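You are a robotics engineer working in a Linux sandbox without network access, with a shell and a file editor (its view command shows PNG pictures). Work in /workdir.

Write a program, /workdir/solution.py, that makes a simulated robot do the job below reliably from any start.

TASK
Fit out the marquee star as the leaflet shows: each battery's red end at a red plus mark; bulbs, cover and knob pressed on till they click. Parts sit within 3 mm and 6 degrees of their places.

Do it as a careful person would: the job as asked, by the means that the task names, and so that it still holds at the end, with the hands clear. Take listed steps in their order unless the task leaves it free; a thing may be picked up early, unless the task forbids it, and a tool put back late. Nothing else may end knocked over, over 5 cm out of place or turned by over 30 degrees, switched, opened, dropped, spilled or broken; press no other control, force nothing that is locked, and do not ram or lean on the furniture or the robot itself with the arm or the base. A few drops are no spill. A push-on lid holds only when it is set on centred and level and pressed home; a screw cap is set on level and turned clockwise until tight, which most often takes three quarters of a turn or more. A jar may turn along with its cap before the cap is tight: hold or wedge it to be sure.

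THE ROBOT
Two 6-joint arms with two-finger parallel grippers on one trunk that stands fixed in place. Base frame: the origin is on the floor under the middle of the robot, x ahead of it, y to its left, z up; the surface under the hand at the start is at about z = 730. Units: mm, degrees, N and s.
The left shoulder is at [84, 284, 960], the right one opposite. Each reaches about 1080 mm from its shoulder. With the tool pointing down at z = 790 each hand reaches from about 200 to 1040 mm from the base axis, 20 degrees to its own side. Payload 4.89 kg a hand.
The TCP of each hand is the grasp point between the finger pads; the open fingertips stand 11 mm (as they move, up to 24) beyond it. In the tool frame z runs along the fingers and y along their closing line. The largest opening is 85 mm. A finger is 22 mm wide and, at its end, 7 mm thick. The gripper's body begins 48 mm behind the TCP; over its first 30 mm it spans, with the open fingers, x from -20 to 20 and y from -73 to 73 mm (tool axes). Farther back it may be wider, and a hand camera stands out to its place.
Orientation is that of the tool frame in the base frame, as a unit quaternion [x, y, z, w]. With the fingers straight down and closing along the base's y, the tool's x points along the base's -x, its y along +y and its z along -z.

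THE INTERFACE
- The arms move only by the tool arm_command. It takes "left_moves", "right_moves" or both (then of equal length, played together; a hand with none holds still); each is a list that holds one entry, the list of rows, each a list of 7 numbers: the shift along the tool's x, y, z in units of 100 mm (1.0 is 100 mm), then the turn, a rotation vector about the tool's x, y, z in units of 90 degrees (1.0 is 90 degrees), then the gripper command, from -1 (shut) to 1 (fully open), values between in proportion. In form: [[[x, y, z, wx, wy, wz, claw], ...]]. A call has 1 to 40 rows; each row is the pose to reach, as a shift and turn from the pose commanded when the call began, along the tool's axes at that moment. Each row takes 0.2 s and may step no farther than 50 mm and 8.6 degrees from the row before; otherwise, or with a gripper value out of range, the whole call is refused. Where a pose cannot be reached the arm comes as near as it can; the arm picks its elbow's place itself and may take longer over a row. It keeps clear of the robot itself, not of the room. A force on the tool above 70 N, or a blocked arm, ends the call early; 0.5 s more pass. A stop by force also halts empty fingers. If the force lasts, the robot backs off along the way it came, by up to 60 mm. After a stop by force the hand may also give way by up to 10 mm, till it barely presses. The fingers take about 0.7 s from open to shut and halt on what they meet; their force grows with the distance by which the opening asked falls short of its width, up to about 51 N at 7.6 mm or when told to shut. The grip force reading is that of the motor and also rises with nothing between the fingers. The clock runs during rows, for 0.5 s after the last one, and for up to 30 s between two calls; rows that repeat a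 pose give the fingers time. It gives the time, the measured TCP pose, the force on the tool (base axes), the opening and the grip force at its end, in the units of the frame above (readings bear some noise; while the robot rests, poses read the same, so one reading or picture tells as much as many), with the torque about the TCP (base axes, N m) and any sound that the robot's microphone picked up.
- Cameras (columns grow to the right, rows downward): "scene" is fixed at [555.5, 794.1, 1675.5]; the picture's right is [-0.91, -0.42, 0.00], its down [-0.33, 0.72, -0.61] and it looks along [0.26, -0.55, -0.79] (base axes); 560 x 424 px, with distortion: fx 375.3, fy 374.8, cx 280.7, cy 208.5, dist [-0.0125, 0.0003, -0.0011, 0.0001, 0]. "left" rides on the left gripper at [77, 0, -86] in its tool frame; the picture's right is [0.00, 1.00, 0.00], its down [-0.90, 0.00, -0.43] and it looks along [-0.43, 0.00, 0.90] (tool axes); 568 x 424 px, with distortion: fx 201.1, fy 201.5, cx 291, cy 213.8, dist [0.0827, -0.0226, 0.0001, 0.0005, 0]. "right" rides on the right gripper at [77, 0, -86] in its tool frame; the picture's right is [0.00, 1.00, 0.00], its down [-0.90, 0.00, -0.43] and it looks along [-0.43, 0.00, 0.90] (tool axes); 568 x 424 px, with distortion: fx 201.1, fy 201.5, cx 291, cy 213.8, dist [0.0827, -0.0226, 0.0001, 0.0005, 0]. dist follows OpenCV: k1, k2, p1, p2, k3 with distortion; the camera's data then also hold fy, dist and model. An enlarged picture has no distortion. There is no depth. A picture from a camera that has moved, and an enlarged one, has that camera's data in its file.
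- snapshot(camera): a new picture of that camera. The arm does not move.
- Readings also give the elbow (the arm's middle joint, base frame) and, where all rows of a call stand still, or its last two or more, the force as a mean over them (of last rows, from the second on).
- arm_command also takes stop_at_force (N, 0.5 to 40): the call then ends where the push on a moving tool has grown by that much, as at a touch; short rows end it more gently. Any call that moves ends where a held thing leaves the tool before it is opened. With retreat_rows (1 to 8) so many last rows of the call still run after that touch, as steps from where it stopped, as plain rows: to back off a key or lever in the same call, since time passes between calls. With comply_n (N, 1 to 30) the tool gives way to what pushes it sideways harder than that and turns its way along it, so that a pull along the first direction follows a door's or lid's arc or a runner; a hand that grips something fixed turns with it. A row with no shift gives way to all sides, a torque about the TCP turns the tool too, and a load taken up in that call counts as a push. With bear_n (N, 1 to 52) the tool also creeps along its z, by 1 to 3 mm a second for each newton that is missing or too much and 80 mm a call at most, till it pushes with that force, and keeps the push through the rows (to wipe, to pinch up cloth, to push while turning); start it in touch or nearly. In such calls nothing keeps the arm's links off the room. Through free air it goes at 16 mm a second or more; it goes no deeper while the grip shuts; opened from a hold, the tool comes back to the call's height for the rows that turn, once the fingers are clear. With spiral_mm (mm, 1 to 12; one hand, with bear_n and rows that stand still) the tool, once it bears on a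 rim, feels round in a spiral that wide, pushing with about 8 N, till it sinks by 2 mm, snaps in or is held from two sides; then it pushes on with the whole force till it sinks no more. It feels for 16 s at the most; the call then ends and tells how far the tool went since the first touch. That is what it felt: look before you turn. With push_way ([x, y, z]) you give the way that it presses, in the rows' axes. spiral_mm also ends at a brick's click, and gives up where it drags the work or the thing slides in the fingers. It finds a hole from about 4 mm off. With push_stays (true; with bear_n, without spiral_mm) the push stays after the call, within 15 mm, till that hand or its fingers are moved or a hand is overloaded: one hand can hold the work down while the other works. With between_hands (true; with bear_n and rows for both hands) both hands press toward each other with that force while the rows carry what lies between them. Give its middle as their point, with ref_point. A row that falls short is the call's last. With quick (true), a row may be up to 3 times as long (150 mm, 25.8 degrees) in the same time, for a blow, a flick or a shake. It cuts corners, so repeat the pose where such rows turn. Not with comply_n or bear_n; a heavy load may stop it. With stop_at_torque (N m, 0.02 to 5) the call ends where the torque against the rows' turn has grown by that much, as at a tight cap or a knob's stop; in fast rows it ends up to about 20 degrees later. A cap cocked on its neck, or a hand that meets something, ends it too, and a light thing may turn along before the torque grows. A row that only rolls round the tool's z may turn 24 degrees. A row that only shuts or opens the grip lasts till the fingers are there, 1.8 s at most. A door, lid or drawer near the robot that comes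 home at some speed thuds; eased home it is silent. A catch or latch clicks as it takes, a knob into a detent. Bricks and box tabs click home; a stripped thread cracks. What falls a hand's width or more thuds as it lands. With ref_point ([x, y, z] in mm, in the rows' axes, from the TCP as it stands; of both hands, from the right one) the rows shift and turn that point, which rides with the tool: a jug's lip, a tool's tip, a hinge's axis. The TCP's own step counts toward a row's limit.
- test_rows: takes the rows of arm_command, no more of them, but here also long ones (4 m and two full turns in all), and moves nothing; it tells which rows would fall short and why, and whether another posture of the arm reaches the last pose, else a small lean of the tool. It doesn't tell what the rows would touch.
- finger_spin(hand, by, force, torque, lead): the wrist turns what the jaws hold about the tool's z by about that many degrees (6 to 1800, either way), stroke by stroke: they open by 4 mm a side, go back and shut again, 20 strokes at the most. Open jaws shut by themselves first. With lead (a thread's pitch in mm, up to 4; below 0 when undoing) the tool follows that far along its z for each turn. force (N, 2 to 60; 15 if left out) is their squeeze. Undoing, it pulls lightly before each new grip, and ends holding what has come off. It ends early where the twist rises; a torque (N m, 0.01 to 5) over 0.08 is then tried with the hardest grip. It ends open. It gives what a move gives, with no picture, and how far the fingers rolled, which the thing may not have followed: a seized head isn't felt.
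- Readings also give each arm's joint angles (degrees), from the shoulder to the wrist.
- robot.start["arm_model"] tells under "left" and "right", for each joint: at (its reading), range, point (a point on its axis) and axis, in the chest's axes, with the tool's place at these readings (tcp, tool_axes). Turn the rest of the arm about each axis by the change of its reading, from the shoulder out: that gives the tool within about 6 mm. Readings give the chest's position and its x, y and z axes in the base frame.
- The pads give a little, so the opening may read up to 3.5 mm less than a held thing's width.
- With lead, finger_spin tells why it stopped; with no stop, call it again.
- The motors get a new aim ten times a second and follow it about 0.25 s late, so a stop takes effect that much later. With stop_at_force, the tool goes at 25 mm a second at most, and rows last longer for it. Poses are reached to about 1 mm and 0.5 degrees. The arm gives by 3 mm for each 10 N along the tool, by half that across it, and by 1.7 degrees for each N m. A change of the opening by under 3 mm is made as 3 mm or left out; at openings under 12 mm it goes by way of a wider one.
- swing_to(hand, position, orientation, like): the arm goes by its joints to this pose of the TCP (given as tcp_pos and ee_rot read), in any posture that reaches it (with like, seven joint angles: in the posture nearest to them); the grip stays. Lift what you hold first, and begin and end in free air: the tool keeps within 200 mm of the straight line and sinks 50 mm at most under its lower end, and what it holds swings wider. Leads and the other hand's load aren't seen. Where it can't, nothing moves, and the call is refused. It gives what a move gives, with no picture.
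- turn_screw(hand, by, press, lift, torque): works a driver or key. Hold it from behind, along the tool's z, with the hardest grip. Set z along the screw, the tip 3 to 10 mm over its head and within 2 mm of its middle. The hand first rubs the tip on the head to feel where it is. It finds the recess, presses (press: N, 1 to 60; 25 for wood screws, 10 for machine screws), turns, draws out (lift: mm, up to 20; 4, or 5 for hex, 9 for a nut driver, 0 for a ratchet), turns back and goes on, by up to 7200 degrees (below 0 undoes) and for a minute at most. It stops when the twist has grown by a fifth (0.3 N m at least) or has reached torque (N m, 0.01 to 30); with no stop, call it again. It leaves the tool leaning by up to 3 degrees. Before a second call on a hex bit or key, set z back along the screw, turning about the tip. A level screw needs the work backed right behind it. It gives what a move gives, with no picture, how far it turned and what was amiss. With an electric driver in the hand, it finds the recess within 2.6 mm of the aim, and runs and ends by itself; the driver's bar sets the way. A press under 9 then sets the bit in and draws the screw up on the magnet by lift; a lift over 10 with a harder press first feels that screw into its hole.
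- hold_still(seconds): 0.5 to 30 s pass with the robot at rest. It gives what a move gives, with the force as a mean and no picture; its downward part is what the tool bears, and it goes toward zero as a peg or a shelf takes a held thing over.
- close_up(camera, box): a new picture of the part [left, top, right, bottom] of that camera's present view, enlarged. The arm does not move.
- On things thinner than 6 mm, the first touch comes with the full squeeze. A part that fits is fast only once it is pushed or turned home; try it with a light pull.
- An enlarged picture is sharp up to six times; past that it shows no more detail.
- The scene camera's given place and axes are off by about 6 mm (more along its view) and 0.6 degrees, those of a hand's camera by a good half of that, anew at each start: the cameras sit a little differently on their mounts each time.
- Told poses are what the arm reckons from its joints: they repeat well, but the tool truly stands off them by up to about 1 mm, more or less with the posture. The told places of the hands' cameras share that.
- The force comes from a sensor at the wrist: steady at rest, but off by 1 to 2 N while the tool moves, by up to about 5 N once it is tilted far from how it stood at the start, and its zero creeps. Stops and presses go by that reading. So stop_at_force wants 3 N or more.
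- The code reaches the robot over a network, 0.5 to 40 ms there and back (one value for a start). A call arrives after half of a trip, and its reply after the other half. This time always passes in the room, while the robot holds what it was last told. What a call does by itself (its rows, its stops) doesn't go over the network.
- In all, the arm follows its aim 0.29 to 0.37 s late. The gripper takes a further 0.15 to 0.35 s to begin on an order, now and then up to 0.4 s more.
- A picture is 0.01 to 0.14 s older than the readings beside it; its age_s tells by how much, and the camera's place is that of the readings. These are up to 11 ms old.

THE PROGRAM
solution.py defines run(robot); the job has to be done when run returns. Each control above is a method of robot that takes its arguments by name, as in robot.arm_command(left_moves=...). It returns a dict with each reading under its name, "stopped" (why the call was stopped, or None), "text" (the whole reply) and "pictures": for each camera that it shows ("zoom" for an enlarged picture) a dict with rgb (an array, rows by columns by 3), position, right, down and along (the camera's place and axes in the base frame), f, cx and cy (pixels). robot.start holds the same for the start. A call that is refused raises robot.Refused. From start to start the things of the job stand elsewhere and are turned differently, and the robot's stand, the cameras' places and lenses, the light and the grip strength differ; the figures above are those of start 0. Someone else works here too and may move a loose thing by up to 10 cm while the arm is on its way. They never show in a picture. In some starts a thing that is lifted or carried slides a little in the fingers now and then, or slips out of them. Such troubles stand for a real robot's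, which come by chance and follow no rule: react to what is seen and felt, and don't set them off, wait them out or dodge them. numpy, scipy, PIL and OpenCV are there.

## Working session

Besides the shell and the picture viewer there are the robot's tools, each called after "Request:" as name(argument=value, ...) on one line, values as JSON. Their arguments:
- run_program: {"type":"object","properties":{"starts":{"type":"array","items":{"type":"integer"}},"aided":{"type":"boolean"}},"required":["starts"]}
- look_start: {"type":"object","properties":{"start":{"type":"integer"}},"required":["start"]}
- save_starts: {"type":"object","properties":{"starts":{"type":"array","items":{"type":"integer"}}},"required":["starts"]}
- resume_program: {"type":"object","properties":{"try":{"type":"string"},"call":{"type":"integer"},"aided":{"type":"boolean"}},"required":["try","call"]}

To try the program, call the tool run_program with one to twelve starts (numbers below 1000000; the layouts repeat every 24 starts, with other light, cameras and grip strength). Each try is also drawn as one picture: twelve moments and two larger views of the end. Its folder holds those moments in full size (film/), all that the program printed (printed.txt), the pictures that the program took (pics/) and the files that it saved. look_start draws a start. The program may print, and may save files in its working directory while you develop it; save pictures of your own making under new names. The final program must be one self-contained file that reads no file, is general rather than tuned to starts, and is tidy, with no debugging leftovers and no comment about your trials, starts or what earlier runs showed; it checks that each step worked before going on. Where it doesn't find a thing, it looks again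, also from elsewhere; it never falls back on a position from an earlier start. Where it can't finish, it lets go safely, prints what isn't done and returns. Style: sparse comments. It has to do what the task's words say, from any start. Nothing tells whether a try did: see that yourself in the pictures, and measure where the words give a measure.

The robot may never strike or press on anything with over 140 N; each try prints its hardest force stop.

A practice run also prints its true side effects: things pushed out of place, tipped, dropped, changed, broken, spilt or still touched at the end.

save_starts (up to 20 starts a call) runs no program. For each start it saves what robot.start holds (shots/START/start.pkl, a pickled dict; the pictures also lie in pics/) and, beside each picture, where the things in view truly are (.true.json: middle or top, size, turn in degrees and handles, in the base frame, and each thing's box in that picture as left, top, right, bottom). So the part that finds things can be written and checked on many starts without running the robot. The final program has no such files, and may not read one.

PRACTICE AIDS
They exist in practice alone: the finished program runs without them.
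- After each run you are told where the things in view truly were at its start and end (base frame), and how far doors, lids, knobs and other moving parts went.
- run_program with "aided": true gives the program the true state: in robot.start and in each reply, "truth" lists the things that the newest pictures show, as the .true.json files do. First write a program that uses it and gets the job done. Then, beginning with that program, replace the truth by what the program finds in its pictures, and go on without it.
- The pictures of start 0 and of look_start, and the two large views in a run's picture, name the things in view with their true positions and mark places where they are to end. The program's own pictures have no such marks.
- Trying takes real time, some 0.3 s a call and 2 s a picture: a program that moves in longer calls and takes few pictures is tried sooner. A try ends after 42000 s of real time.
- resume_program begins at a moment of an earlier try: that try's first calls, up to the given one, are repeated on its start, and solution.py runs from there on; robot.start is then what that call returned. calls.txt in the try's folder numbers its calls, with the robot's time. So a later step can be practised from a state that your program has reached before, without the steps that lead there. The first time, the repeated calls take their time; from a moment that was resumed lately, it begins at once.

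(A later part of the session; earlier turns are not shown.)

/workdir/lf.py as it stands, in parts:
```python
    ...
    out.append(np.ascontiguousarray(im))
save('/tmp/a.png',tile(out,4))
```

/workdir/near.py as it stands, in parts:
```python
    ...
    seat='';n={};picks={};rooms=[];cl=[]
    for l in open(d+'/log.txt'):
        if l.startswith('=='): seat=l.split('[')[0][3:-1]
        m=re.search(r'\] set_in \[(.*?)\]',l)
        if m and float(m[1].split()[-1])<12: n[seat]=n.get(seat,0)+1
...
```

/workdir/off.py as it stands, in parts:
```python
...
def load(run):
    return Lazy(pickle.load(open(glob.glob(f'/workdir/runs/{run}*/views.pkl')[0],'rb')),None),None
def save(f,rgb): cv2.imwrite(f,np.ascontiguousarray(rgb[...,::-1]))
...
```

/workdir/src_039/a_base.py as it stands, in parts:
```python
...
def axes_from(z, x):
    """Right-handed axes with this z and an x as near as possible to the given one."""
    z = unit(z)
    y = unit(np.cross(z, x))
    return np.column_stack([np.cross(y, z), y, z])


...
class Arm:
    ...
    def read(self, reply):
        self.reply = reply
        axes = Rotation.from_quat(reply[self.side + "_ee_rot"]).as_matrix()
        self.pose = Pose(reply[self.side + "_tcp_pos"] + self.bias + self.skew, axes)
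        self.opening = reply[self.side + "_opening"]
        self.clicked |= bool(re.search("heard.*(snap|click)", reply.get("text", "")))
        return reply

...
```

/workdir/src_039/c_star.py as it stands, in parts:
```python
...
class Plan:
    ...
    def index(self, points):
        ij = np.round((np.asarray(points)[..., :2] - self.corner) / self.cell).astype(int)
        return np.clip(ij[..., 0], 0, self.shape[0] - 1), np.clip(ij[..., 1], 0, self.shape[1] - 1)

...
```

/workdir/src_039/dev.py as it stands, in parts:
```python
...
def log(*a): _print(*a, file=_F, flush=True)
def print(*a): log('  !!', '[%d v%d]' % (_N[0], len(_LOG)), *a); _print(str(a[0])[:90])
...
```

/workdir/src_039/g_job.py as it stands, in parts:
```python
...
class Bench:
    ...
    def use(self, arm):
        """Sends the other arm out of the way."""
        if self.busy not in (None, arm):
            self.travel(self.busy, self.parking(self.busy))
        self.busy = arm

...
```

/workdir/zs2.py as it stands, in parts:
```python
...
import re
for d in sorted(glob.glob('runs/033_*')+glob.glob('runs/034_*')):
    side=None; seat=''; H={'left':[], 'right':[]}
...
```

```bash
cd /workdir && cat > e1.py <<'E'
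from off import *
import re
import matplotlib; matplotlib.use('Agg')
E
cat > e1.py <<'E'
from off import *
import re
im=np.full((500,1000,3),255,np.uint8)
for d in sorted(glob.glob('runs/033_*')+glob.glob('runs/034_*')+glob.glob('runs/038_*')+glob.glob('runs/039_*')):
    L=open(d+'/log.txt').read()
    if '== cover' not in L: continue
    V,_=load(d[5:]); out=[]
    for l in L[L.index('== cover'):].split('\n'):
        m=re.search(r'check_hold v(\d+)',l)
        if m: v=V.ds[int(m[1])-1]; R=v['told'][1]@v['mount'][1].T; side=v['side']
        m=re.search(r'\] set_in \[(.*?)\]',l)
        if m and 'hardest' not in m[1]:
            p=np.array(m[1].split(),float)
            if p[2]>12: continue
            q=p@axes_from(Z,R[:,0]); out.append((p,q))
            col=(0,160,0) if p[2]<5.2 else (0,0,255) if p[2]<7.2 else (255,0,0)
            for o,w in ((250,p),(750,q)): cv2.circle(im,(int(o+w[0]*100+np.random.randn()*2),int(250-w[1]*100+np.random.randn()*2)),4,col,-1)
    print(d[5:],side[0],'toolx',R[:,0].round(1),len(out),'first',out[0][0],'last',out[-1][0])
for o in (250,750): cv2.line(im,(o,0),(o,500),(0,0,0)); 
cv2.line(im,(0,250),(1000,250),(0,0,0))
save('/tmp/a.png',im)
E
./py e1.py
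```

```text
033_start11 l toolx [ 0.  1. -0.] 2 first [ 0.1 -0.   7. ] last [ 0.4 -0.4  2.4]
033_start12 l toolx [-0. -1.  0.] 3 first [0.6 0.2 7.1] last [ 0.2 -1.1  2.7]
033_start13 l toolx [-0. -1.  0.] 11 first [0.5 0.1 6.9] last [ 0.3 -0.3  2.5]
033_start14 l toolx [-0. -1.  0.] 1 first [-0.1 -0.2  2.8] last [-0.1 -0.2  2.8]
033_start15 l toolx [-0. -1.  0.] 3 first [ 0.2 -0.1  6.7] last [ 0.2 -1.   2.7]
033_start16 l toolx [-0. -1.  0.] 2 first [0.5 0.7 6.9] last [-0.1 -0.3  3.3]
033_start17 l toolx [-0.1 -1.   0. ] 1 first [-0.4 -0.2  2.9] last [-0.4 -0.2  2.9]
033_start18 l toolx [-0.1 -1.   0. ] 1 first [-0.2 -0.7  2.4] last [-0.2 -0.7  2.4]
034_start19 l toolx [ 0.1 -1.   0. ] 2 first [-0.3  0.3  6.9] last [-0.2 -0.4  3.1]
034_start21 l toolx [ 0.  1. -0.] 3 first [ 0.2 -0.3  6.7] last [0.3 1.  3.2]
034_start22 l toolx [-0. -1. -0.] 2 first [0.2 0.3 8.1] last [-0.2 -0.4  2.7]
034_start23 l toolx [ 0. -1. -0.] 2 first [ 0.2 -0.4  7.3] last [ 0.3 -0.5  2.4]
034_start29 l toolx [-0. -1.  0.] 12 first [-0.   0.   6.8] last [-0.  -1.1  2.9]
034_start30 l toolx [-0.1 -1.   0. ] 2 first [0.3 0.4 6.8] last [-0.4 -0.9  2.9]
034_start34 l toolx [-0. -1.  0.] 1 first [ 0.1 -0.3  2.7] last [ 0.1 -0.3  2.7]
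038_start109 l toolx [-0. -1. -0.] 12 first [-0.1  0.4  7.3] last [-0.  -0.6  2.8]
038_start127 l toolx [-0. -1.  0.] 1 first [ 0.2 -0.   3.6] last [ 0.2 -0.   3.6]
038_start139 l toolx [ 0. -1.  0.] 3 first [0.1 0.2 7.1] last [ 0.4 -0.5  3. ]
038_start20 l toolx [-0. -1. -0.] 29 first [-0.1  0.2  7. ] last [ 0.1 -0.3  2.7]
038_start29 l toolx [-0. -1.  0.] 20 first [-0.5  0.4  6.8] last [0.1 0.1 3.2]
039_start44 l toolx [ 0. -1.  0.] 2 first [-0.2 -0.   6.2] last [ 0.2 -0.4  2.7]
039_start48 l toolx [-0. -1.  0.] 1 first [ 0.2 -0.2  3. ] last [ 0.2 -0.2  3. ]
039_start49 l toolx [-0.1 -1.   0. ] 3 first [0.2 0.5 7.2] last [-0.2 -0.8  3.2]
039_start50 l toolx [-0.1 -1.   0. ] 1 first [ 0.  -0.2  3.1] last [ 0.  -0.2  3.1]
039_start51 l toolx [-0. -1. -0.] 1 first [-0.2 -0.3  2.3] last [-0.2 -0.3  2.3]
039_start52 l toolx [-0. -1.  0.] 12 first [-0.2  0.3  6.8] last [-0.4 -1.   3. ]
039_start56 l toolx [-0.1 -1.   0. ] 1 first [ 0.2 -0.2  2.9] last [ 0.2 -0.2  2.9]
039_start57 l toolx [ 0. -1.  0.] 2 first [-0.   0.4  6.8] last [ 0.2 -0.5  2.2]
```

View /tmp/a.png

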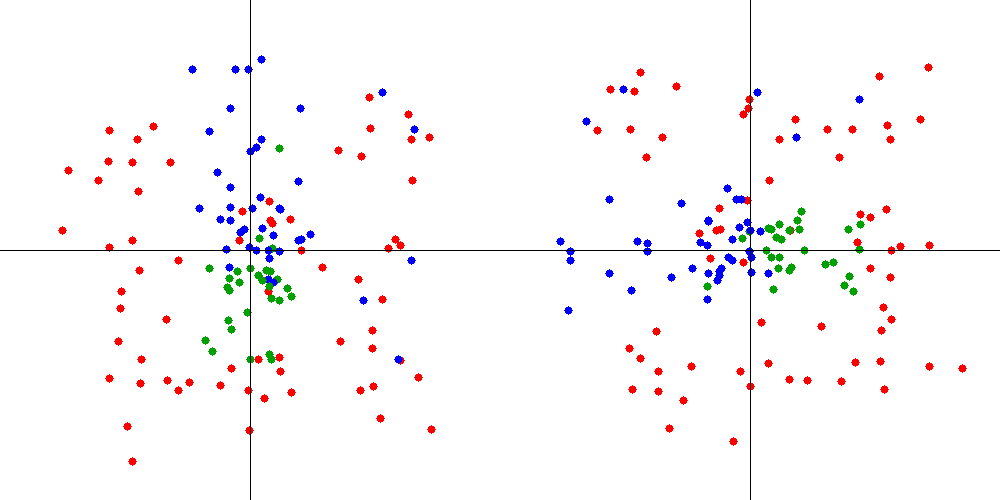

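```bash
cd /workdir && ls && wc -l src/*.py && cat src/f_plan.py
```

```text
__pycache__
bench.py
bench.sh
build.sh
e1.py
exp
exp1.py
exp2.py
exp3.py
lf.py
lib0.py
mont.py
near.py
off.py
pics
py
resume.txt
runs
sheet.py
shots
solution.py
src
src_034
src_039
src_old1
start0
sub.py
sumry.py
t1.py
tmp
zs2.py
zs3.py
zstat.py
  288 src/a_base.py
  132 src/b_outline.py
  127 src/c_star.py
  247 src/d_parts.py
  118 src/dev.py
  154 src/e_desk.py
  161 src/f_plan.py
  337 src/g_job.py
  344 src/h_job.py
 1908 total


# ---------------------------------------------------------------- seats and grips

# As on the leaflet: the middle, then each ring anticlockwise from the tip opposite the base.
BULB_PAINTS = ("yellow",) + 2 * ("red", "blue", "orange", "purple", "green")
SLOT_X = 11.5
GAP = 4.5
# How far above its seat a part is clear of it, and how far above it the part is let go.
ENTRY = {BULB: 12.5, BATTERY: 10.5, KNOB: 15.5, COVER: 10.5}
STANDOFF = {BULB: 2.8, BATTERY: 3.4, KNOB: 4.5, COVER: 3.2}
# Where round its seat a part is tried in turn: along the pads, and across them.
CROSS = np.array([(0, 0), (1, 0), (-1, 0), (0, 1), (0, -1)])
SEARCH = {BULB: np.vstack([3 * CROSS, [(5.5, 0), (-5.5, 0)]]), KNOB: 2 * CROSS, BATTERY: [(x, 0) for x in (0, 1.2, -1.2, 2.4, -2.4)],
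          COVER: 1.2 * np.vstack([CROSS, [(1, 1), (-1, -1), (1, -1), (-1, 1)]])}
# The tilts at which a part may be let go on the table, each with the one at which it comes to rest.
STANCES = {BULB: [(90, 90), (65, 90), (108, 90)], KNOB: [(0, 0), (90, 90), (108, 90)], BATTERY: [(90, 90)], COVER: [(0, 0)]}


class Seat:
    def __init__(self, name, sort, pose, socket=None):
        self.name, self.sort, self.kind, self.pose, self.socket = name, sort, sort[0], pose, socket
        self.tried = self.done = False


def leaflet_steps(plus_sides):
    """The seats in the star's frame, step by step."""
    bulbs = [Seat(f"{place} {paint} bulb", (BULB, (paint,)), Pose(at + (SOCKET_TOP + 2) * Z), k) for k, (at, paint, place) in
             enumerate(zip(SOCKETS, BULB_PAINTS, ["middle"] + ["inner"] * 5 + ["outer"] * 5))]
    batteries = [Seat(f"{place} battery", (BATTERY, ("blue", "red")),
                      Pose(BAY_AT + (x, -0.5 * side, BASE_TOP + 7), axes_from(side * Y, -Z)))
                 for place, x, side in zip(("far", "near"), (SLOT_X, -SLOT_X), plus_sides)]
    knob = Seat("knob", (KNOB, ("pink",)), Pose(SHAFT_AT + BASE_TOP * Z))
    cover = Seat("cover", (COVER, ("teal",)), Pose(BAY_AT + BASE_TOP * Z, turn(Z, 90)))
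    return [bulbs[:1], bulbs[1:6], bulbs[6:], batteries, [knob, cover]]


def plus_sides(views, star):
    """Toward which side of the star the red plus mark lies in the far and in the near slot."""
    def redness(x, y):
        spots = star(box((x - 3, x + 3), (y - 3, y + 3), (BASE_TOP,)) + BAY_AT)
        pixels = [(view, view.project(spots).round().astype(int)) for view in views]
        return sum(view.colours.strength("red")[uv[:, 1], uv[:, 0]].mean() for view, uv in pixels if view.shows(uv).all())
    return [1 if redness(x, 19) > redness(x, -19) else -1 for x in (SLOT_X, -SLOT_X)]


class Grip:
    """The tool's pose in a part's frame: tilted from the part's axis, with the fingertips depth mm past a point on it."""

    def __init__(self, width, height, tilt, depth, roll=0, cost=0.0, spin=0):
        R = leaning(spin, tilt) @ turn(Z, roll)
        self.tool = Pose(height * Z - (fingertip(width) - depth) * R[:, 2], R)
        self.width, self.cost = width, cost


def seating_grips(kind):
    """Grips in which a part can go into its seat."""
    if kind is BATTERY:
        return [Grip(14, 0, tilt, 2.6 - abs(tilt - 90) / 12, roll, abs(tilt - 90) / 4) for tilt in (90, 78, 102) for roll in (0, 180)]
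    if kind is COVER:
        return [Grip(width, 10, tilt, 3 - tilt / 8, cost=cost + tilt / 8, spin=spin)
                for width, spin, cost in ((51, 0, 0), (69, 90, 1.5)) for tilt in (0, 15)]
    if kind is KNOB:
        return [Grip(22, 11, 35, 5), Grip(22, 11, 25, 5, cost=0.5), Grip(22, 5, 35, -1, cost=0.7)]
    return [Grip(27.5, 11, 35, 5), Grip(27.5, 11, 25, 5, cost=0.5)]


def moving_grips(kind):
    """Grips in which a part can be laid down elsewhere."""
    if kind not in (BULB, KNOB):
        return seating_grips(kind)
    width, low, deep = (27.5, 8, 4) if kind is BULB else (22, 12, -1)
    across = [Grip(width, 9, tilt, depth - abs(tilt - 90) / 15, roll, (5.5 - depth) / 3 + abs(tilt - 90) / 50)
              for tilt in (90, 70, 110, 55, 125) for depth in (5.5, 3) for roll in (0, 180)]
    from_top = [Grip(width, 11, tilt, 5, cost=0.5) for tilt in (0, 20, 35)[kind is BULB:]]
    from_below = [Grip(width, low, tilt, deep, roll, cost) for tilt, cost in ((145, 1), (160, 2.5)) for roll in (0, 180)]
    ends = kind.solid[:, 2]
    by_ends = [Grip(np.ptp(ends), (ends.min() + ends.max()) / 2, 90, depth, roll, cost)
               for depth, cost in ((6, 1.5), (3.5, 2.5)) for roll in (90, 270)]
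    return across + from_top + from_below + by_ends


def alike(kind, pose, step=12):
    """The poses in which a part looks the same."""
    if kind is COVER:
        return [pose, pose @ Pose(R=turn(Z, 180))]
    level = Pose(pose.p, axes_from(pose.z, -Z if abs(pose.z[2]) < 0.99 else X))
    return [level @ Pose(R=turn(Z, spin)) for spin in range(0, 360, step)]


def posture_cost(arm, pose):
    """Grows toward the ends of the arm's reach; None beyond them or with the fingers too flat."""
    if pose.z[2] > -0.4 or abs(pose.y[2]) > 0.45 or not arm.reaches(pose):
        return None
    sideways = abs(pose.z @ arm.wrist(pose.p, pose.z)[1])
    return (4 * abs(pose.y[2]) + max(0, 50 - arm.slack(pose)) / 30 + max(0, abs(arm.roll(pose)) - 120) / 60
            + 15 * max(0, sideways - 0.8))


def best_pose(arm, poses, opening, relief, enough=7):
    """The pose with the most room and the easiest posture: (cost, room, pose), or None."""
    best = None
    for pose in poses:
        cost = posture_cost(arm, pose)
        if cost is not None and (best is None or cost - enough < best[0]):
            room = relief.room(arm_points(arm, pose, opening))
            cost -= min(room, enough) + min(room, 17) / 20
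            if best is None or cost < best[0]:
                best = (cost, room, pose)
    return best


def seat_poses(seat, star):
    pose = star @ seat.pose
    return [pose] if seat.kind is BATTERY else alike(seat.kind, pose)


def seating(arm, seat, star, tool, width, relief):
    """The best tool pose for setting in a part that is held with the tool so placed in its frame."""
    poses = [(pose @ tool).shifted(STANDOFF[seat.kind] * Z) for pose in seat_poses(seat, star)]
    best = best_pose(arm, poses, width + 4, relief)
    return best if best and best[1] > -6 else None


def picking(arm, part, grip, relief):
    """The best tool pose for taking a part, other than those that have failed."""
    poses = [pose @ grip.tool for pose in alike(part.kind, part.pose)]
    poses = [pose for pose in poses if all(angle(pose.z, old.z) > 8 or 8 < angle(pose.y, old.y) < 172 for old in part.blocked)]
    return best_pose(arm, poses, min(85, grip.width + 2 * GAP), relief)


def fingering(arm, point, relief):
    """A tool pose in which the shut fingertips rest on the point, or None."""
    least, best = np.inf, None
    for tilt, way in itertools.product((0, 15, 25, 35, 45), range(0, 360, 15)):
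        R = leaning(way, tilt)
        pose = Pose(point - R @ (10 * (tilt > 0), 0, fingertip(0) - 0.4 * (tilt > 0)), R)
        option = best_pose(arm, [pose], 0, relief, enough=4)
        if option and option[1] > 2:
            cost = option[0] + tilt / 30 + angle(pose.y, arm.pose.y) / 100
            if cost < least:
                least, best = cost, pose
    return best


def squared(kind, held):
    """A part's pose in the tool's frame once the pads have squared it between them."""
    if abs(held.z[1]) > 0.7:
        R = axes_from(held.z * Y, Z)
    else:
        R = axes_from(held.z * (1, 0, 1), Z if kind is BATTERY else np.cross(Y, held.z))
    if kind is COVER:
        R = min((R @ turn(Z, spin) for spin in (0, 90, 180, 270)), key=lambda R: angle(R[:, 0], held.x))
    across = (kind.solid - kind.middle) @ R[1]
    return Pose(held(kind.middle) * (1, 0, 1) - R @ kind.middle - (across.min() + across.max()) / 2 * Y, R)


def resting(kind, spot, yaw, tilt):
    """The pose of a part that touches the ground at this spot, with its axis that far from upright."""
    R = turn(Z, yaw) @ turn(Y, tilt)
    return Pose(spot - R @ kind.middle - ((kind.solid - kind.middle) @ R[2]).min() * Z, R)
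```

```bash
cd /workdir && cat src/h_job.py
```

```text
# ---------------------------------------------------------------- the job

class Job(Bench):
    def useful_grips(self, seat, relief):
        """The arms and grips that can fill the seat, the cheapest first."""
        options = [(arm, grip, seating(arm, seat, self.star, grip.tool, grip.width, relief))
                   for arm in self.arms for grip in seating_grips(seat.kind)]
        options = sorted(((best[0] + grip.cost, arm, grip) for arm, grip, best in options if best), key=lambda option: option[0])
        if not options:
            raise OutOfReach("its place is out of reach")
        return [(cost - options[0][0], arm, grip) for cost, arm, grip in options]

    def choose_pick(self, part, seat):
        """The arm, grip and tool pose to take a part with, and whether it can go straight to its seat; or None."""
        relief = self.relief(without=part)
        options = [(cost, arm, grip, True) for cost, arm, grip in self.useful_grips(seat, relief)]
        options += [(3.5 + 2 * len(part.rests) + grip.cost, arm, grip, False) for arm in self.arms for grip in moving_grips(part.kind)]
        least, best = np.inf, None
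        for cost, arm, grip, direct in options:
            cost += 0.5 * (arm is not self.busy)
            pick = cost - 8 < least and picking(arm, part, grip, relief)
            if pick and pick[1] > -2 and cost + pick[0] < least:
                least, best = cost + pick[0], (arm, grip, pick[2], direct)
        return best

    def touch(self, arm, part, point):
        """Brings the shut fingertips down on this point of a part; tells how far above it they met something, or None."""
        pose = fingering(arm, point, self.relief(without=part))
        if pose is None:
            raise Trouble("the fingertips cannot get at it")
        arm.set_opening(0)
        self.travel(arm, pose.shifted(22 * Z))
        arm.move(pose.shifted(10 * Z), rest=0)
        if not arm.go(pose.shifted(-6 * Z), step=2, stop_at_force=4):
            return arm.pose.p[2] - pose.p[2]

    def drag(self, part):
        """Draws a hemmed-in part toward free ground under the shut fingertips."""
        relief, solid = self.relief(without=part), part.pose(part.kind.solid)
        sides = solid[solid[:, 2] > solid[:, 2].min() + 6]
        inland = ndimage.distance_transform_edt(self.desk.top) * self.desk.cell
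        arm = self.nearest_arm(part.at)

        def promise(way):
            room = sum(np.clip(relief.room(sides + s * way), -5, 17) for s in (6, 14, 22, 30))
            return room + min(inland[self.desk.index(part.at + 40 * way)], 60) + 5 * way @ unit(arm.shoulder - part.at)

        way = max((heading(degrees) for degrees in range(0, 360, 15)), key=promise)
        self.use(arm)
        if self.touch(arm, part, np.append(part.at[:2], solid[:, 2].max())) is not None:
            arm.bear(4, [arm.pose.shifted(s * way) for s in range(0, 27, 2)])
        arm.rise(40)
        part.at, part.pose, part.blocked = part.at + 18 * way, None, []

    def draw_star(self):
        """Hooks the shut fingertips behind the base and draws a star that was pushed back a little nearer."""
        way = -30 * self.star.x
        if self.desk.top[self.desk.index(self.star(BASE) + 2 * way)].all():
            arm = self.nearest_arm(self.star.p)
            self.use(arm)
            if self.touch(arm, None, self.star([-94, 0, 12])) is None:
                arm.go(arm.pose.shifted(1.15 * way), step=3, stop_at_force=30)
                arm.go(arm.pose.shifted(-0.15 * way), step=3)
            arm.rise(50)
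            self.find_star()

    def pick(self, arm, part, grip, tool):
        self.use(arm)
        arm.set_opening(grip.width + 2 * GAP)
        part.blocked.append(tool)
        self.travel(arm, tool.shifted(34 * Z))
        view = arm.close_up(part.at, 55 if part.kind is COVER else 36)
        pose, agreed = refine([view], part.sort, part.pose, [1.5, 1.5, 0.4, 1, 1, 2])
        shift = pose(part.kind.middle) - part.at
        if agreed < 0.5 or np.linalg.norm(shift) > 4:
            raise Trouble("it is not where it was")
        tool = tool.shifted(shift)
        part.put(part.pose.shifted(shift))
        arm.move(tool.shifted(32 * Z))
        if not arm.go(tool, step=5, stop_at_force=6) and np.linalg.norm(arm.pose.p - tool.p) > 1.5:
            raise Trouble("the fingers met something")
        arm.check_free()
        held = squared(part.kind, arm.pose.inv() @ part.pose)
        arm.grip(0 if grip.width < 20 else grip.width - 9)
        if not grip.width - 5 < arm.opening < grip.width + 3:
            arm.grip(grip.width + 2 * GAP)
            raise Trouble("the grip missed")
        self.parts.remove(part)
        arm.part, arm.held, arm.width = part, held, grip.width
        part.presses, part.blocked = 0, []
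        arm.move(arm.pose.shifted(25 * Z), step=8)

    def check_hold(self, arm):
        """Measures how the part sits in the fingers; tells whether that worked."""
        if not arm.holds():
            raise Trouble("it slipped out")
        part, kind = arm.part, arm.part.kind
        view = arm.close_up((arm.pose @ arm.held)(kind.middle), 48 if kind is COVER else 32)
        mask, tool = view.colours.mask(part.paints), view.tool
        about, back = arm.held @ Pose(kind.middle), Pose(-kind.middle)

        def body(x):
            return (tool @ nudged(about, x) @ back)(kind.body)

        def fitted(start, spread):
            outline = part_outline(view, part.sort)
            x = fit_outlines([outline], lambda x: [body(x)], spread, (3, 1.5, 1, 0.6), start=start)
            return x, agreement([outline])

        x, agreed = fitted(None, [1.2, 0.3, 1.2, 0.3, 3, 0.3])
        if agreed < 0.85 or np.linalg.norm(x[:3]) > 1.5 or abs(x[4]) > 3:
            slides = [np.array([dx, 0, dz, 0, pitch, 0.0])
                      for dx in (-8, -4, 0, 4, 8) for dz in (-4, 0, 4, 8) for pitch in range(-30, 31, 10)]
            slides.sort(key=lambda slide: -overlap(view, mask, body(slide)))
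            fits = [fitted(start, [8, 0.3, 8, 0.3, 30, 0.3]) for start in [x] + slides[:2]]
            x, agreed = max([(x, agreed + 0.03)] + fits, key=lambda fit: fit[1])
        if agreed > 0.5:
            arm.held = nudged(about, x) @ back
        return agreed > 0.5

    def release(self, arm, gap):
        arm.grip(max(arm.opening + 3.5, arm.width + 2 * gap))
        arm.part.put(arm.pose @ arm.held)
        self.parts.append(arm.part)
        arm.part = None
        arm.go(arm.pose.shifted(8 * Z), arm.pose.shifted(33 * Z), step=6, rest=0)

    def free_spots(self, arm, relief):
        """Bare, level spots on the table, each with its cost, the cheapest first."""
        desk = self.desk
        flat = (relief.heights[0] == TABLE + BOARD_TOP * desk.boards) & grown(grown(desk.bare, 1), -1)
        flat &= grown(desk.boards, -2) | ~grown(desk.boards, 2)
        free = ndimage.distance_transform_edt(flat) * desk.cell - {COVER: 22, BATTERY: 8}.get(arm.part.kind, 0)
        inland = ndimage.distance_transform_edt(desk.top) * desk.cell
        cost = (np.maximum(0, 45 - free) * 8 + np.maximum(0, 110 - inland) * 4 + np.linalg.norm(desk.xy - arm.pose.p[:2], axis=2) / 2
                + np.abs(desk.xy[..., 1] - self.star.p[1]) / 3 + desk.xy[..., 0] / 4) / 100
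        cost += sum(4 * (np.linalg.norm(desk.xy - rest, axis=2) < 55) for rest in arm.part.rests)
        cost, spots = np.where((free > 24) & (inland > 45), cost, np.inf)[::8, ::8].ravel(), desk.xy[::8, ::8].reshape(-1, 2)
        return [(cost[k], np.append(spots[k], desk.ground(spots[k]))) for k in np.argsort(cost)[:250] if np.isfinite(cost[k])]

    def choose_rest(self, arm, seat):
        """The tool pose for laying the held part down, if possible so that it can be taken from there to its seat."""
        kind, relief, tool = arm.part.kind, self.relief(), arm.held.inv()
        useful = self.useful_grips(seat, relief) if seat else []
        least, best = np.inf, None
        for base, spot in self.free_spots(arm, relief):
            if base - 16 > least:
                break
            for yaw, tilts in itertools.product(range(0, 360, 20), STANCES[kind]):
                loose, rest = (resting(kind, spot, yaw, tilt) for tilt in tilts)
                drop = best_pose(arm, [loose @ tool, loose @ Pose(R=turn(Z, 180)) @ tool], arm.width + 8, relief)
                if drop and drop[1] > 0:
                    takes = [(best_pose(other, [rest @ grip.tool], grip.width + 2 * GAP, relief), extra + 0.5 * (other is not arm))
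                             for extra, other, grip in useful]
                    cost = min((take[0] + extra for take, extra in takes if take and take[1] > 2), default=5 if seat else -8)
                    cost += base + drop[0] + abs(tilts[0] - tilts[1]) / 8
                    if cost < least:
                        least, best = cost, drop[2]
        if best is None:
            spots = self.free_spots(arm, relief)
            points = np.vstack([arm.held(kind.solid), hand_points(round(arm.width))]) @ arm.pose.R.T
            poses = (Pose(spot - points[:, 2].min() * Z, arm.pose.R) for _, spot in spots)
            best = next(filter(arm.reaches, poses), None)
        if best is None:
            raise Trouble("there is no spot to lay it down")
        return best

    def lay_down(self, arm, seat=None):
        goal = self.choose_rest(arm, seat)
        self.travel(arm, goal.shifted(24 * Z))
        sure = self.check_hold(arm)
        solid = (goal @ arm.held)(arm.part.kind.solid)
        goal = goal.shifted((self.desk.ground(solid.mean(0)) - solid[:, 2].min()) * Z)
        if not sure or arm.go(goal.shifted(6 * Z), step=5, rest=0, stop_at_force=5):
            arm.go(goal.shifted(-5 * Z), step=1.5, stop_at_force=3)
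        arm.part.rating = max(arm.part.rating, 0) + 2
        arm.part.rests.append(goal.p[:2])
        self.release(arm, 4)

    def set_in(self, arm, seat):
        """Brings the held part to its seat and lets go of it there; tells whether it went in."""
        kind, seat.tried = seat.kind, True
        for search in [SEARCH[kind][:1]] + 3 * [SEARCH[kind]]:
            best = seating(arm, seat, self.star, arm.held.inv(), arm.width, self.relief())
            if best is None:
                return False
            planned = best[2].shifted(-STANDOFF[kind] * Z)
            place = self.star.inv() @ planned @ arm.held
            lookout = planned.shifted(48 * Z)
            aside = lookout.shifted(-(35 if kind is COVER else 15) * unit(lookout.x * (1, 1, 0)))
            self.travel(arm, aside if arm.reaches(aside) else lookout)
            if not self.check_hold(arm):
                return False
            if not self.track_star(arm.close_up(self.star(seat.pose.p), 75), [(arm.pose @ arm.held)(p) for p in kind.pieces]):
                self.find_star()
                continue
            home = self.star @ place @ arm.held.inv()
            if angle(home.z, planned.z) > 5 or np.linalg.norm(home.p - planned.p) > 6:
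                continue
            arm.move(home.shifted(40 * Z), home.shifted((ENTRY[kind] + 3) * Z), step=10)
            for miss in search:
                aim = home.shifted(axes_from(Z, home.x) @ (*miss, 0))
                arm.move(aim.shifted(ENTRY[kind] * Z), step=3, rest=2)
                for force in (6, 12):
                    arm.go(aim.shifted((STANDOFF[kind] - 0.5) * Z), step=1.5, rest=2, stop_at_force=force)
                    height = arm.pose.p[2] - home.p[2]
                    if not STANDOFF[kind] + 2 < height < ENTRY[kind] - 5.5:
                        break
                if not arm.holds():
                    raise Trouble("it slipped out")
                if height < STANDOFF[kind] + 2:
                    self.release(arm, 2)
                    return True
                arm.move(arm.pose.shifted(4 * Z), rest=0)
            arm.move(arm.pose.shifted(20 * Z), step=10, rest=0)
        return False

    def press(self, arm, part, seat):
        """Presses a part home with the shut fingertips, and makes sure of its height and of the click."""
        top = self.star(seat.pose.p * (1, 1, 0) + seat.pose(seat.kind.body)[:, 2].max() * Z)
        part.presses += 1
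        height = self.touch(arm, part, top)
        if height is None or not -3.5 < height < 4.5:
            raise Trouble("it does not sit on its place")
        for force in (8,) if seat.kind is BATTERY else (24, 36, 50):
            before = arm.pose.p[2]
            arm.bear(force, [arm.pose] * 6)
            height += arm.pose.p[2] - before
            if height < 2.5 if seat.kind is BATTERY else any(hand.clicked for hand in self.arms):
                seat.done = True
                self.parts.remove(part)
                return arm.rise(40)
        raise Trouble("it did not go home")

    def on_seat(self, part, seat):
        place = self.star @ seat.pose
        square = seat.kind is not COVER or abs(part.pose.x @ place.x) > 0.995
        return np.linalg.norm(part.pose.p - place.p) < 3.5 and angle(part.pose.z, place.z) < 12 and square

    def advance(self, seat):
        """Takes a part one stage nearer to the seat."""
        self.inspect_vague(p for p in self.parts if p.kind is COVER and p.rating > -3 and seat.kind is not COVER)
        part = self.find(seat)
        if self.on_seat(part, seat) and part.presses < 3:
            return self.press(self.busy, part, seat)
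        choice = self.choose_pick(part, seat)
        if choice is None or len(part.blocked) > 3:
            if not self.inspect_vague(p for p in self.parts if np.linalg.norm(p.at - part.at) < 80):
                self.drag(part)
            return
        arm, grip, tool, direct = choice
        self.pick(arm, part, grip, tool)
        if direct and self.set_in(arm, seat):
            self.press(arm, part, seat)
        else:
            self.lay_down(arm, seat)

    def recover(self):
        """Gets the working hand empty and into free air."""
        arm = self.busy
        if arm.part:
            arm.command([arm.pose] * 3)
        if arm.part and not arm.holds():
            part, arm.part = arm.part, None
            part.at, part.pose, part.rating = np.append((arm.pose @ arm.held).p[:2], TABLE + 21), None, 2
            self.parts.append(part)
        arm.rise(40)
        if arm.part:
            self.lay_down(arm)

    def fill(self, seat):
        for arm in self.arms:
            arm.clicked = False
        for _ in range(10):
            try:
                if self.busy.part:
                    self.recover()
                self.advance(seat)
            except (Trouble, self.robot.Refused) as trouble:
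                print(f"{seat.name}: {trouble}")
                self.mend(trouble)
                if isinstance(trouble, NotFound):
                    return
            if seat.done:
                return

    def mend(self, trouble):
        if self.sought:
            self.sought.failures += 1
        try:
            self.recover()
            self.find_star()
            if isinstance(trouble, OutOfReach):
                self.draw_star()
        except (Trouble, self.robot.Refused) as trouble:
            print(f"while recovering: {trouble}")

    def review(self):
        """Looks whether every part that can be seen is still in its place."""
        arm = self.busy
        arm.set_opening(85)
        self.find_star()
        middle = self.star([-20, 0, 30])
        self.travel(arm, self.vantage(arm, middle, -Z, 300, offs=(16,)))
        view = arm.close_up(middle, 170)
        for seat in self.seated():
            if seat.kind is not BATTERY:
                patch = silhouette(view, [(self.star @ seat.pose)(lathe([(7, seat.kind.body[:, 2].max() - 3)]))]) & view.colours.free
                seat.done = not patch.any() or view.colours.mask(seat.sort[1])[patch].mean() > 0.3

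    def work(self):
        self.prepare()
        for _ in range(2):
            for step in self.steps:
                for seat in 2 * step:
                    if not seat.done:
                        self.fill(seat)
                if not all(seat.done for seat in step):
                    return
            self.review()
            if len(self.seated()) == len(self.seats):
                return

    def withdraw(self):
        """Puts down what the hand still holds and takes it away from the table."""
        for act in (self.recover, self.recover, lambda: self.travel(self.busy, self.parking(self.busy))):
            try:
                act()
            except (Trouble, self.robot.Refused) as trouble:
                print(f"while withdrawing: {trouble}")


def run(robot):
    job = Job(robot)
    try:
        job.work()
    except (Trouble, robot.Refused) as trouble:
        print(f"stopped: {trouble}")
    finally:
        job.withdraw()
    missing = [seat.name for seat in job.seats if not seat.done] if job.steps else ["everything"]
    print("not done: " + ", ".join(missing) if missing else "The star is fitted out.")
```

```bash
cd /workdir && ls -lt /tmp/*.py | head -5; cat $(ls -t /tmp/*.py | head -1); cat src/dev.py; cat build.sh
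```

```text
-rw-r--r-- 1 agent agent 2109 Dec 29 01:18 /tmp/e.py
-rw-r--r-- 1 agent agent  387 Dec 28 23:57 /tmp/lf.py
-rw-r--r-- 1 agent agent  934 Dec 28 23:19 /tmp/k.py
-rw-r--r-- 1 agent agent  912 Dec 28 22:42 /tmp/v.py
-rw-r--r-- 1 agent agent  289 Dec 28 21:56 /tmp/m.py
from sub import sub
sub('g', '''    def inspect_vague(self, point, radius):
        """Measures the nearest part about this point whose pose is not known yet; tells whether there was one."""
        vague = [p for p in self.parts if not (p.pose or p.failures) and np.linalg.norm(p.at - point) < radius]
        if vague:
            self.sought = min(vague, key=lambda p: np.linalg.norm(p.at - point))
            self.inspect(self.sought)
        return bool(vague)
''', '''    def inspect_vague(self, parts):
        """Measures one of these parts whose pose is not known yet; tells whether there was one."""
        vague = [part for part in parts if not (part.pose or part.failures)]
        if vague:
            self.sought = vague[0]
            self.inspect(self.sought)
        return bool(vague)
''')
sub('h', '''        for cover in [part for part in self.parts if part.kind is COVER and seat.kind is not COVER]:
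            self.inspect_vague(cover.at, 1)
''', '''        self.inspect_vague(p for p in self.parts if p.kind is COVER and p.rating > -3 and seat.kind is not COVER)
''')
sub('h', '''            return None if self.inspect_vague(part.at, 80) else self.drag(part)
''', '''            if not self.inspect_vague(p for p in self.parts if np.linalg.norm(p.at - part.at) < 80):
                self.drag(part)
            return
''')
sub('h', '''                arm.go(aim.shifted((STANDOFF[kind] - 0.5) * Z), step=1.5, rest=2, stop_at_force=6)
                if STANDOFF[kind] + 2 < arm.pose.p[2] - home.p[2] < ENTRY[kind] - 5.5:
                    arm.go(aim.shifted((STANDOFF[kind] - 2) * Z), step=1.5, rest=2, stop_at_force=12)
''', '''                for force in (6, 12):
                    arm.go(aim.shifted((STANDOFF[kind] - 0.5) * Z), step=1.5, rest=2, stop_at_force=force)
                    height = arm.pose.p[2] - home.p[2]
                    if not STANDOFF[kind] + 2 < height < ENTRY[kind] - 5.5:
                        break
''')
sub('h', '''                if arm.pose.p[2] - home.p[2] < STANDOFF[kind] + 2:''', '''                if height < STANDOFF[kind] + 2:''')


import pickle as _pk, traceback as _tb, sys as _sys, time as _time, io as _io, zlib as _zl, os as _os, glob as _gl
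np.set_printoptions(precision=2, suppress=True, linewidth=200)
_F = open('log.txt', 'w') if 'runs' in _os.getcwd() else _sys.stdout
_print = print
def log(*a): _print(*a, file=_F, flush=True)
def print(*a): log('  !!', '[%d v%d]' % (_N[0], len(_LOG)), *a); _print(str(a[0])[:90])
_LOG, _N, _JOB, _STATES = [], [0], [], {}
def keep(tag, v, **kw):
    _LOG.append(dict(tag=tag, png=cv2.imencode('.jpg', v.rgb, [cv2.IMWRITE_JPEG_QUALITY, 95, cv2.IMWRITE_JPEG_SAMPLING_FACTOR, cv2.IMWRITE_JPEG_SAMPLING_FACTOR_444])[1], told=(v.told.p, v.told.R), f=v.f, c=v.c, dist=v.dist, side=v.arm.side,
                     opening=v.opening, mount=(v.arm.mount.p, v.arm.mount.R), white=v.arm.white, call=_N[0], bias=v.arm.bias,
                     corr=(v.arm.correction.p, v.arm.correction.R), **kw))
    return v
class _Robot:
    def __init__(s, r): s._r, s.start, s.Refused, s.truth = r, r.start, r.Refused, r.start.get('truth')
    def __getattr__(s, n):
        def f(**kw):
            _N[0] += 1
            out = getattr(s._r, n)(**kw)
            s.truth = out.get('truth') or s.truth
            s.t = out.get('t') or s.__dict__.get('t')
            if n == 'arm_command':
                extra = [l[:230].replace("the force on the tool changed by as much as was asked; the commanded pose now lies on the row's line, as far along as the tool got", 'touch') for l in out['text'].split('\n') if l and not l.startswith(('t:', 'left_', 'right_', 'chest', 'left joints', 'right joints', 'truth'))]
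                fr = _sys._getframe(1); arm = fr.f_locals['self']
                while fr.f_code.co_name in ('command', 'go', 'grip', 'move', 'rise', 'bear', 'travel'): fr = fr.f_back
                name, L = fr.f_code.co_name, fr.f_locals
                p = np.array(out[arm.side + '_tcp_pos']) + arm.bias + arm.skew; F = np.array(out[arm.side + '_wrist_force'])
                ref = {'set_in': 'home', 'pick': 'tool', 'touch': 'pose', 'lay_down': 'goal'}.get(name)
                if 'stop_at_force' in kw and ref: log('    [%d] %s %s F%s %s' % (_N[0], name, np.round(p - L[ref].p, 1), F, [e for e in extra if not e.endswith('touch')] or ''))
                elif 'bear_n' in kw: log('    [%d] bear %s h %.1f F%s %s' % (_N[0], kw['bear_n'], L.get('height', 0) - (L.get('before', p[2]) - p[2]), F, extra or ''))
                elif extra or out['stopped']: log('    [%d] t=%.0f %s %s' % (_N[0], out['t'], name, extra))
            return out
        return f
def _wrap(name):
    old = getattr(Arm, name)
    def f(self, *a, **k):
        p0 = self.pose; v = old(self, *a, **k); j = _JOB[0]
        return keep(_sys._getframe(1).f_code.co_name, v, args=a, truth=self.robot.truth, star=j.star and (j.star.p, j.star.R), done=[s.name for s in j.seated()])
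    setattr(Arm, name, f)
_wrap('snapshot'); _wrap('close_up')
_G = globals()
class _P(_pk.Pickler):
    def persistent_id(s, o):
        if isinstance(o, _Robot): return 'robot'
        if isinstance(o, type) and _G.get(o.__name__) is o and o.__name__ != 'Rotation': return o.__name__
        if isinstance(o, Kind): return o.name.upper()
def dump_job(job):
    b = _io.BytesIO(); xy, job.desk.xy = job.desk.xy, None
    for arm in job.arms: arm.reply = {k: v for k, v in arm.reply.items() if k != 'pictures'}; arm.lens.shades = None; arm.lens.rgb = arm.lens.rgb * 0
    _P(b).dump(job); job.desk.xy = xy
    return _zl.compress(b.getvalue(), 1)
def load_job(data, robot):
    class _U(_pk.Unpickler):
        def persistent_load(s, n): return robot if n == 'robot' else _G[n]
    job = _U(_io.BytesIO(_zl.decompress(data))).load(); job.desk.xy = Desk().xy
    return job
_init = Job.__init__
def _ji(self, robot):
    _JOB.append(self); _init(self, robot)
Job.__init__ = _ji
def checkpoint(self, name):
    log('== %s [call %d, view %d]' % (name, _N[0], len(_LOG))); _STATES[_N[0]] = dump_job(self)
_fill = Job.fill
def _jf(self, seat):
    checkpoint(self, seat.name); return _fill(self, seat)
Job.fill = _jf
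def _after(name, f):
    old = getattr(Job, name)
    def g(self, *a, **k):
        box = {}
        def prof(fr, ev, arg):
            if ev == 'return' and fr.f_code is old.__code__: box.update(fr.f_locals)
            return prof if fr.f_code is old.__code__ else None
        def tr(fr, ev, arg):
            if fr.f_code is old.__code__: fr.f_trace_lines = False; return prof
        prev = _sys.gettrace(); _sys.settrace(tr); r = None
        try: r = old(self, *a, **k); return r
        finally:
            _sys.settrace(prev)
            try: log('  %s v%d' % (name, len(_LOG)), *f(self, box, r))
            except Exception as e: log('  %s ?' % name, repr(e)[:50])
    setattr(Job, name, g)
R1 = lambda v: np.round(v, 1)
_after('check_hold', lambda s, L, r: (R1(L['x']), R1(L['agreed'] * 100), L['arm'].opening))
_after('choose_pick', lambda s, L, r: (L['part'].at.round(), L['part'].pose.z, r and (r[0].side, r[3], r[2].z, R1(L['least']), R1(L['relief'].room(arm_points(r[0], r[2], r[1].width + 9))))))
_after('pick', lambda s, L, r: (R1(L['shift']), R1(L['agreed'] * 100), L['arm'].opening))
_after('track_star', lambda s, L, r: (R1(L['x']), R1(agreement(L['outlines']) * 100), sum(o.agreed for o in L['outlines'])))
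_after('choose_rest', lambda s, L, r: (r.p.round(), r.z, R1(L['least'])))
_after('sight_star', lambda s, L, r: (r, R1(L['x']), R1(agreement(L['outlines']) * 100), s.star.p, bearing(s.star.x)))
_after('drag', lambda s, L, r: (L['way'],))
_after('calibrate', lambda s, L, r: (L['arm'].side, L['_'], L['arm'].bias, L['arm'].white, len(L['views']), L['arm'].mount.p - CAMERA_AT))
_insp = Job.inspect
def _ins(self, part):
    at = part.at.round(); r = _insp(self, part)
    if not r: log('  inspect v%d FAILED' % len(_LOG), part.paints, at)
    return r
Job.inspect = _ins
_adv = Job.advance
def _ja(self, seat):
    _STATES[_N[0]] = dump_job(self); return _adv(self, seat)
Job.advance = _ja
_run = run
def run(robot):
    t = _time.time()
    r = _Robot(robot)
    try:
        if robot.start['t'] > 1:
            name, call = open('/workdir/resume.txt').read().split()
            _N[0] = int(call)
            job = load_job(_pk.load(open(_gl.glob('/workdir/runs/%s*/states.pkl' % name)[0], 'rb'))[int(call)], r)
            _JOB.append(job); Job.prepare = lambda self: None
            Job.__init__ = lambda self, robot: (self.__dict__.update(job.__dict__), _JOB.__setitem__(0, self)) and None
        _run(r)
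    except Exception: log(_tb.format_exc()); _print(_tb.format_exc()[-500:])
    finally:
        print('real %d cpu %d views %d' % (_time.time() - t, _time.process_time(), len(_LOG)))
        _pk.dump(_LOG, open('views.pkl', 'wb')); _pk.dump(_STATES, open('states.pkl', 'wb'))
#!/bin/bash
cd /workdir
if [ "$1" = final ]; then cat src/[a-z]_*.py > solution.py; else cat src/[a-z]_*.py src/dev.py $1 > solution.py; fi
python3 -m py_compile solution.py
```

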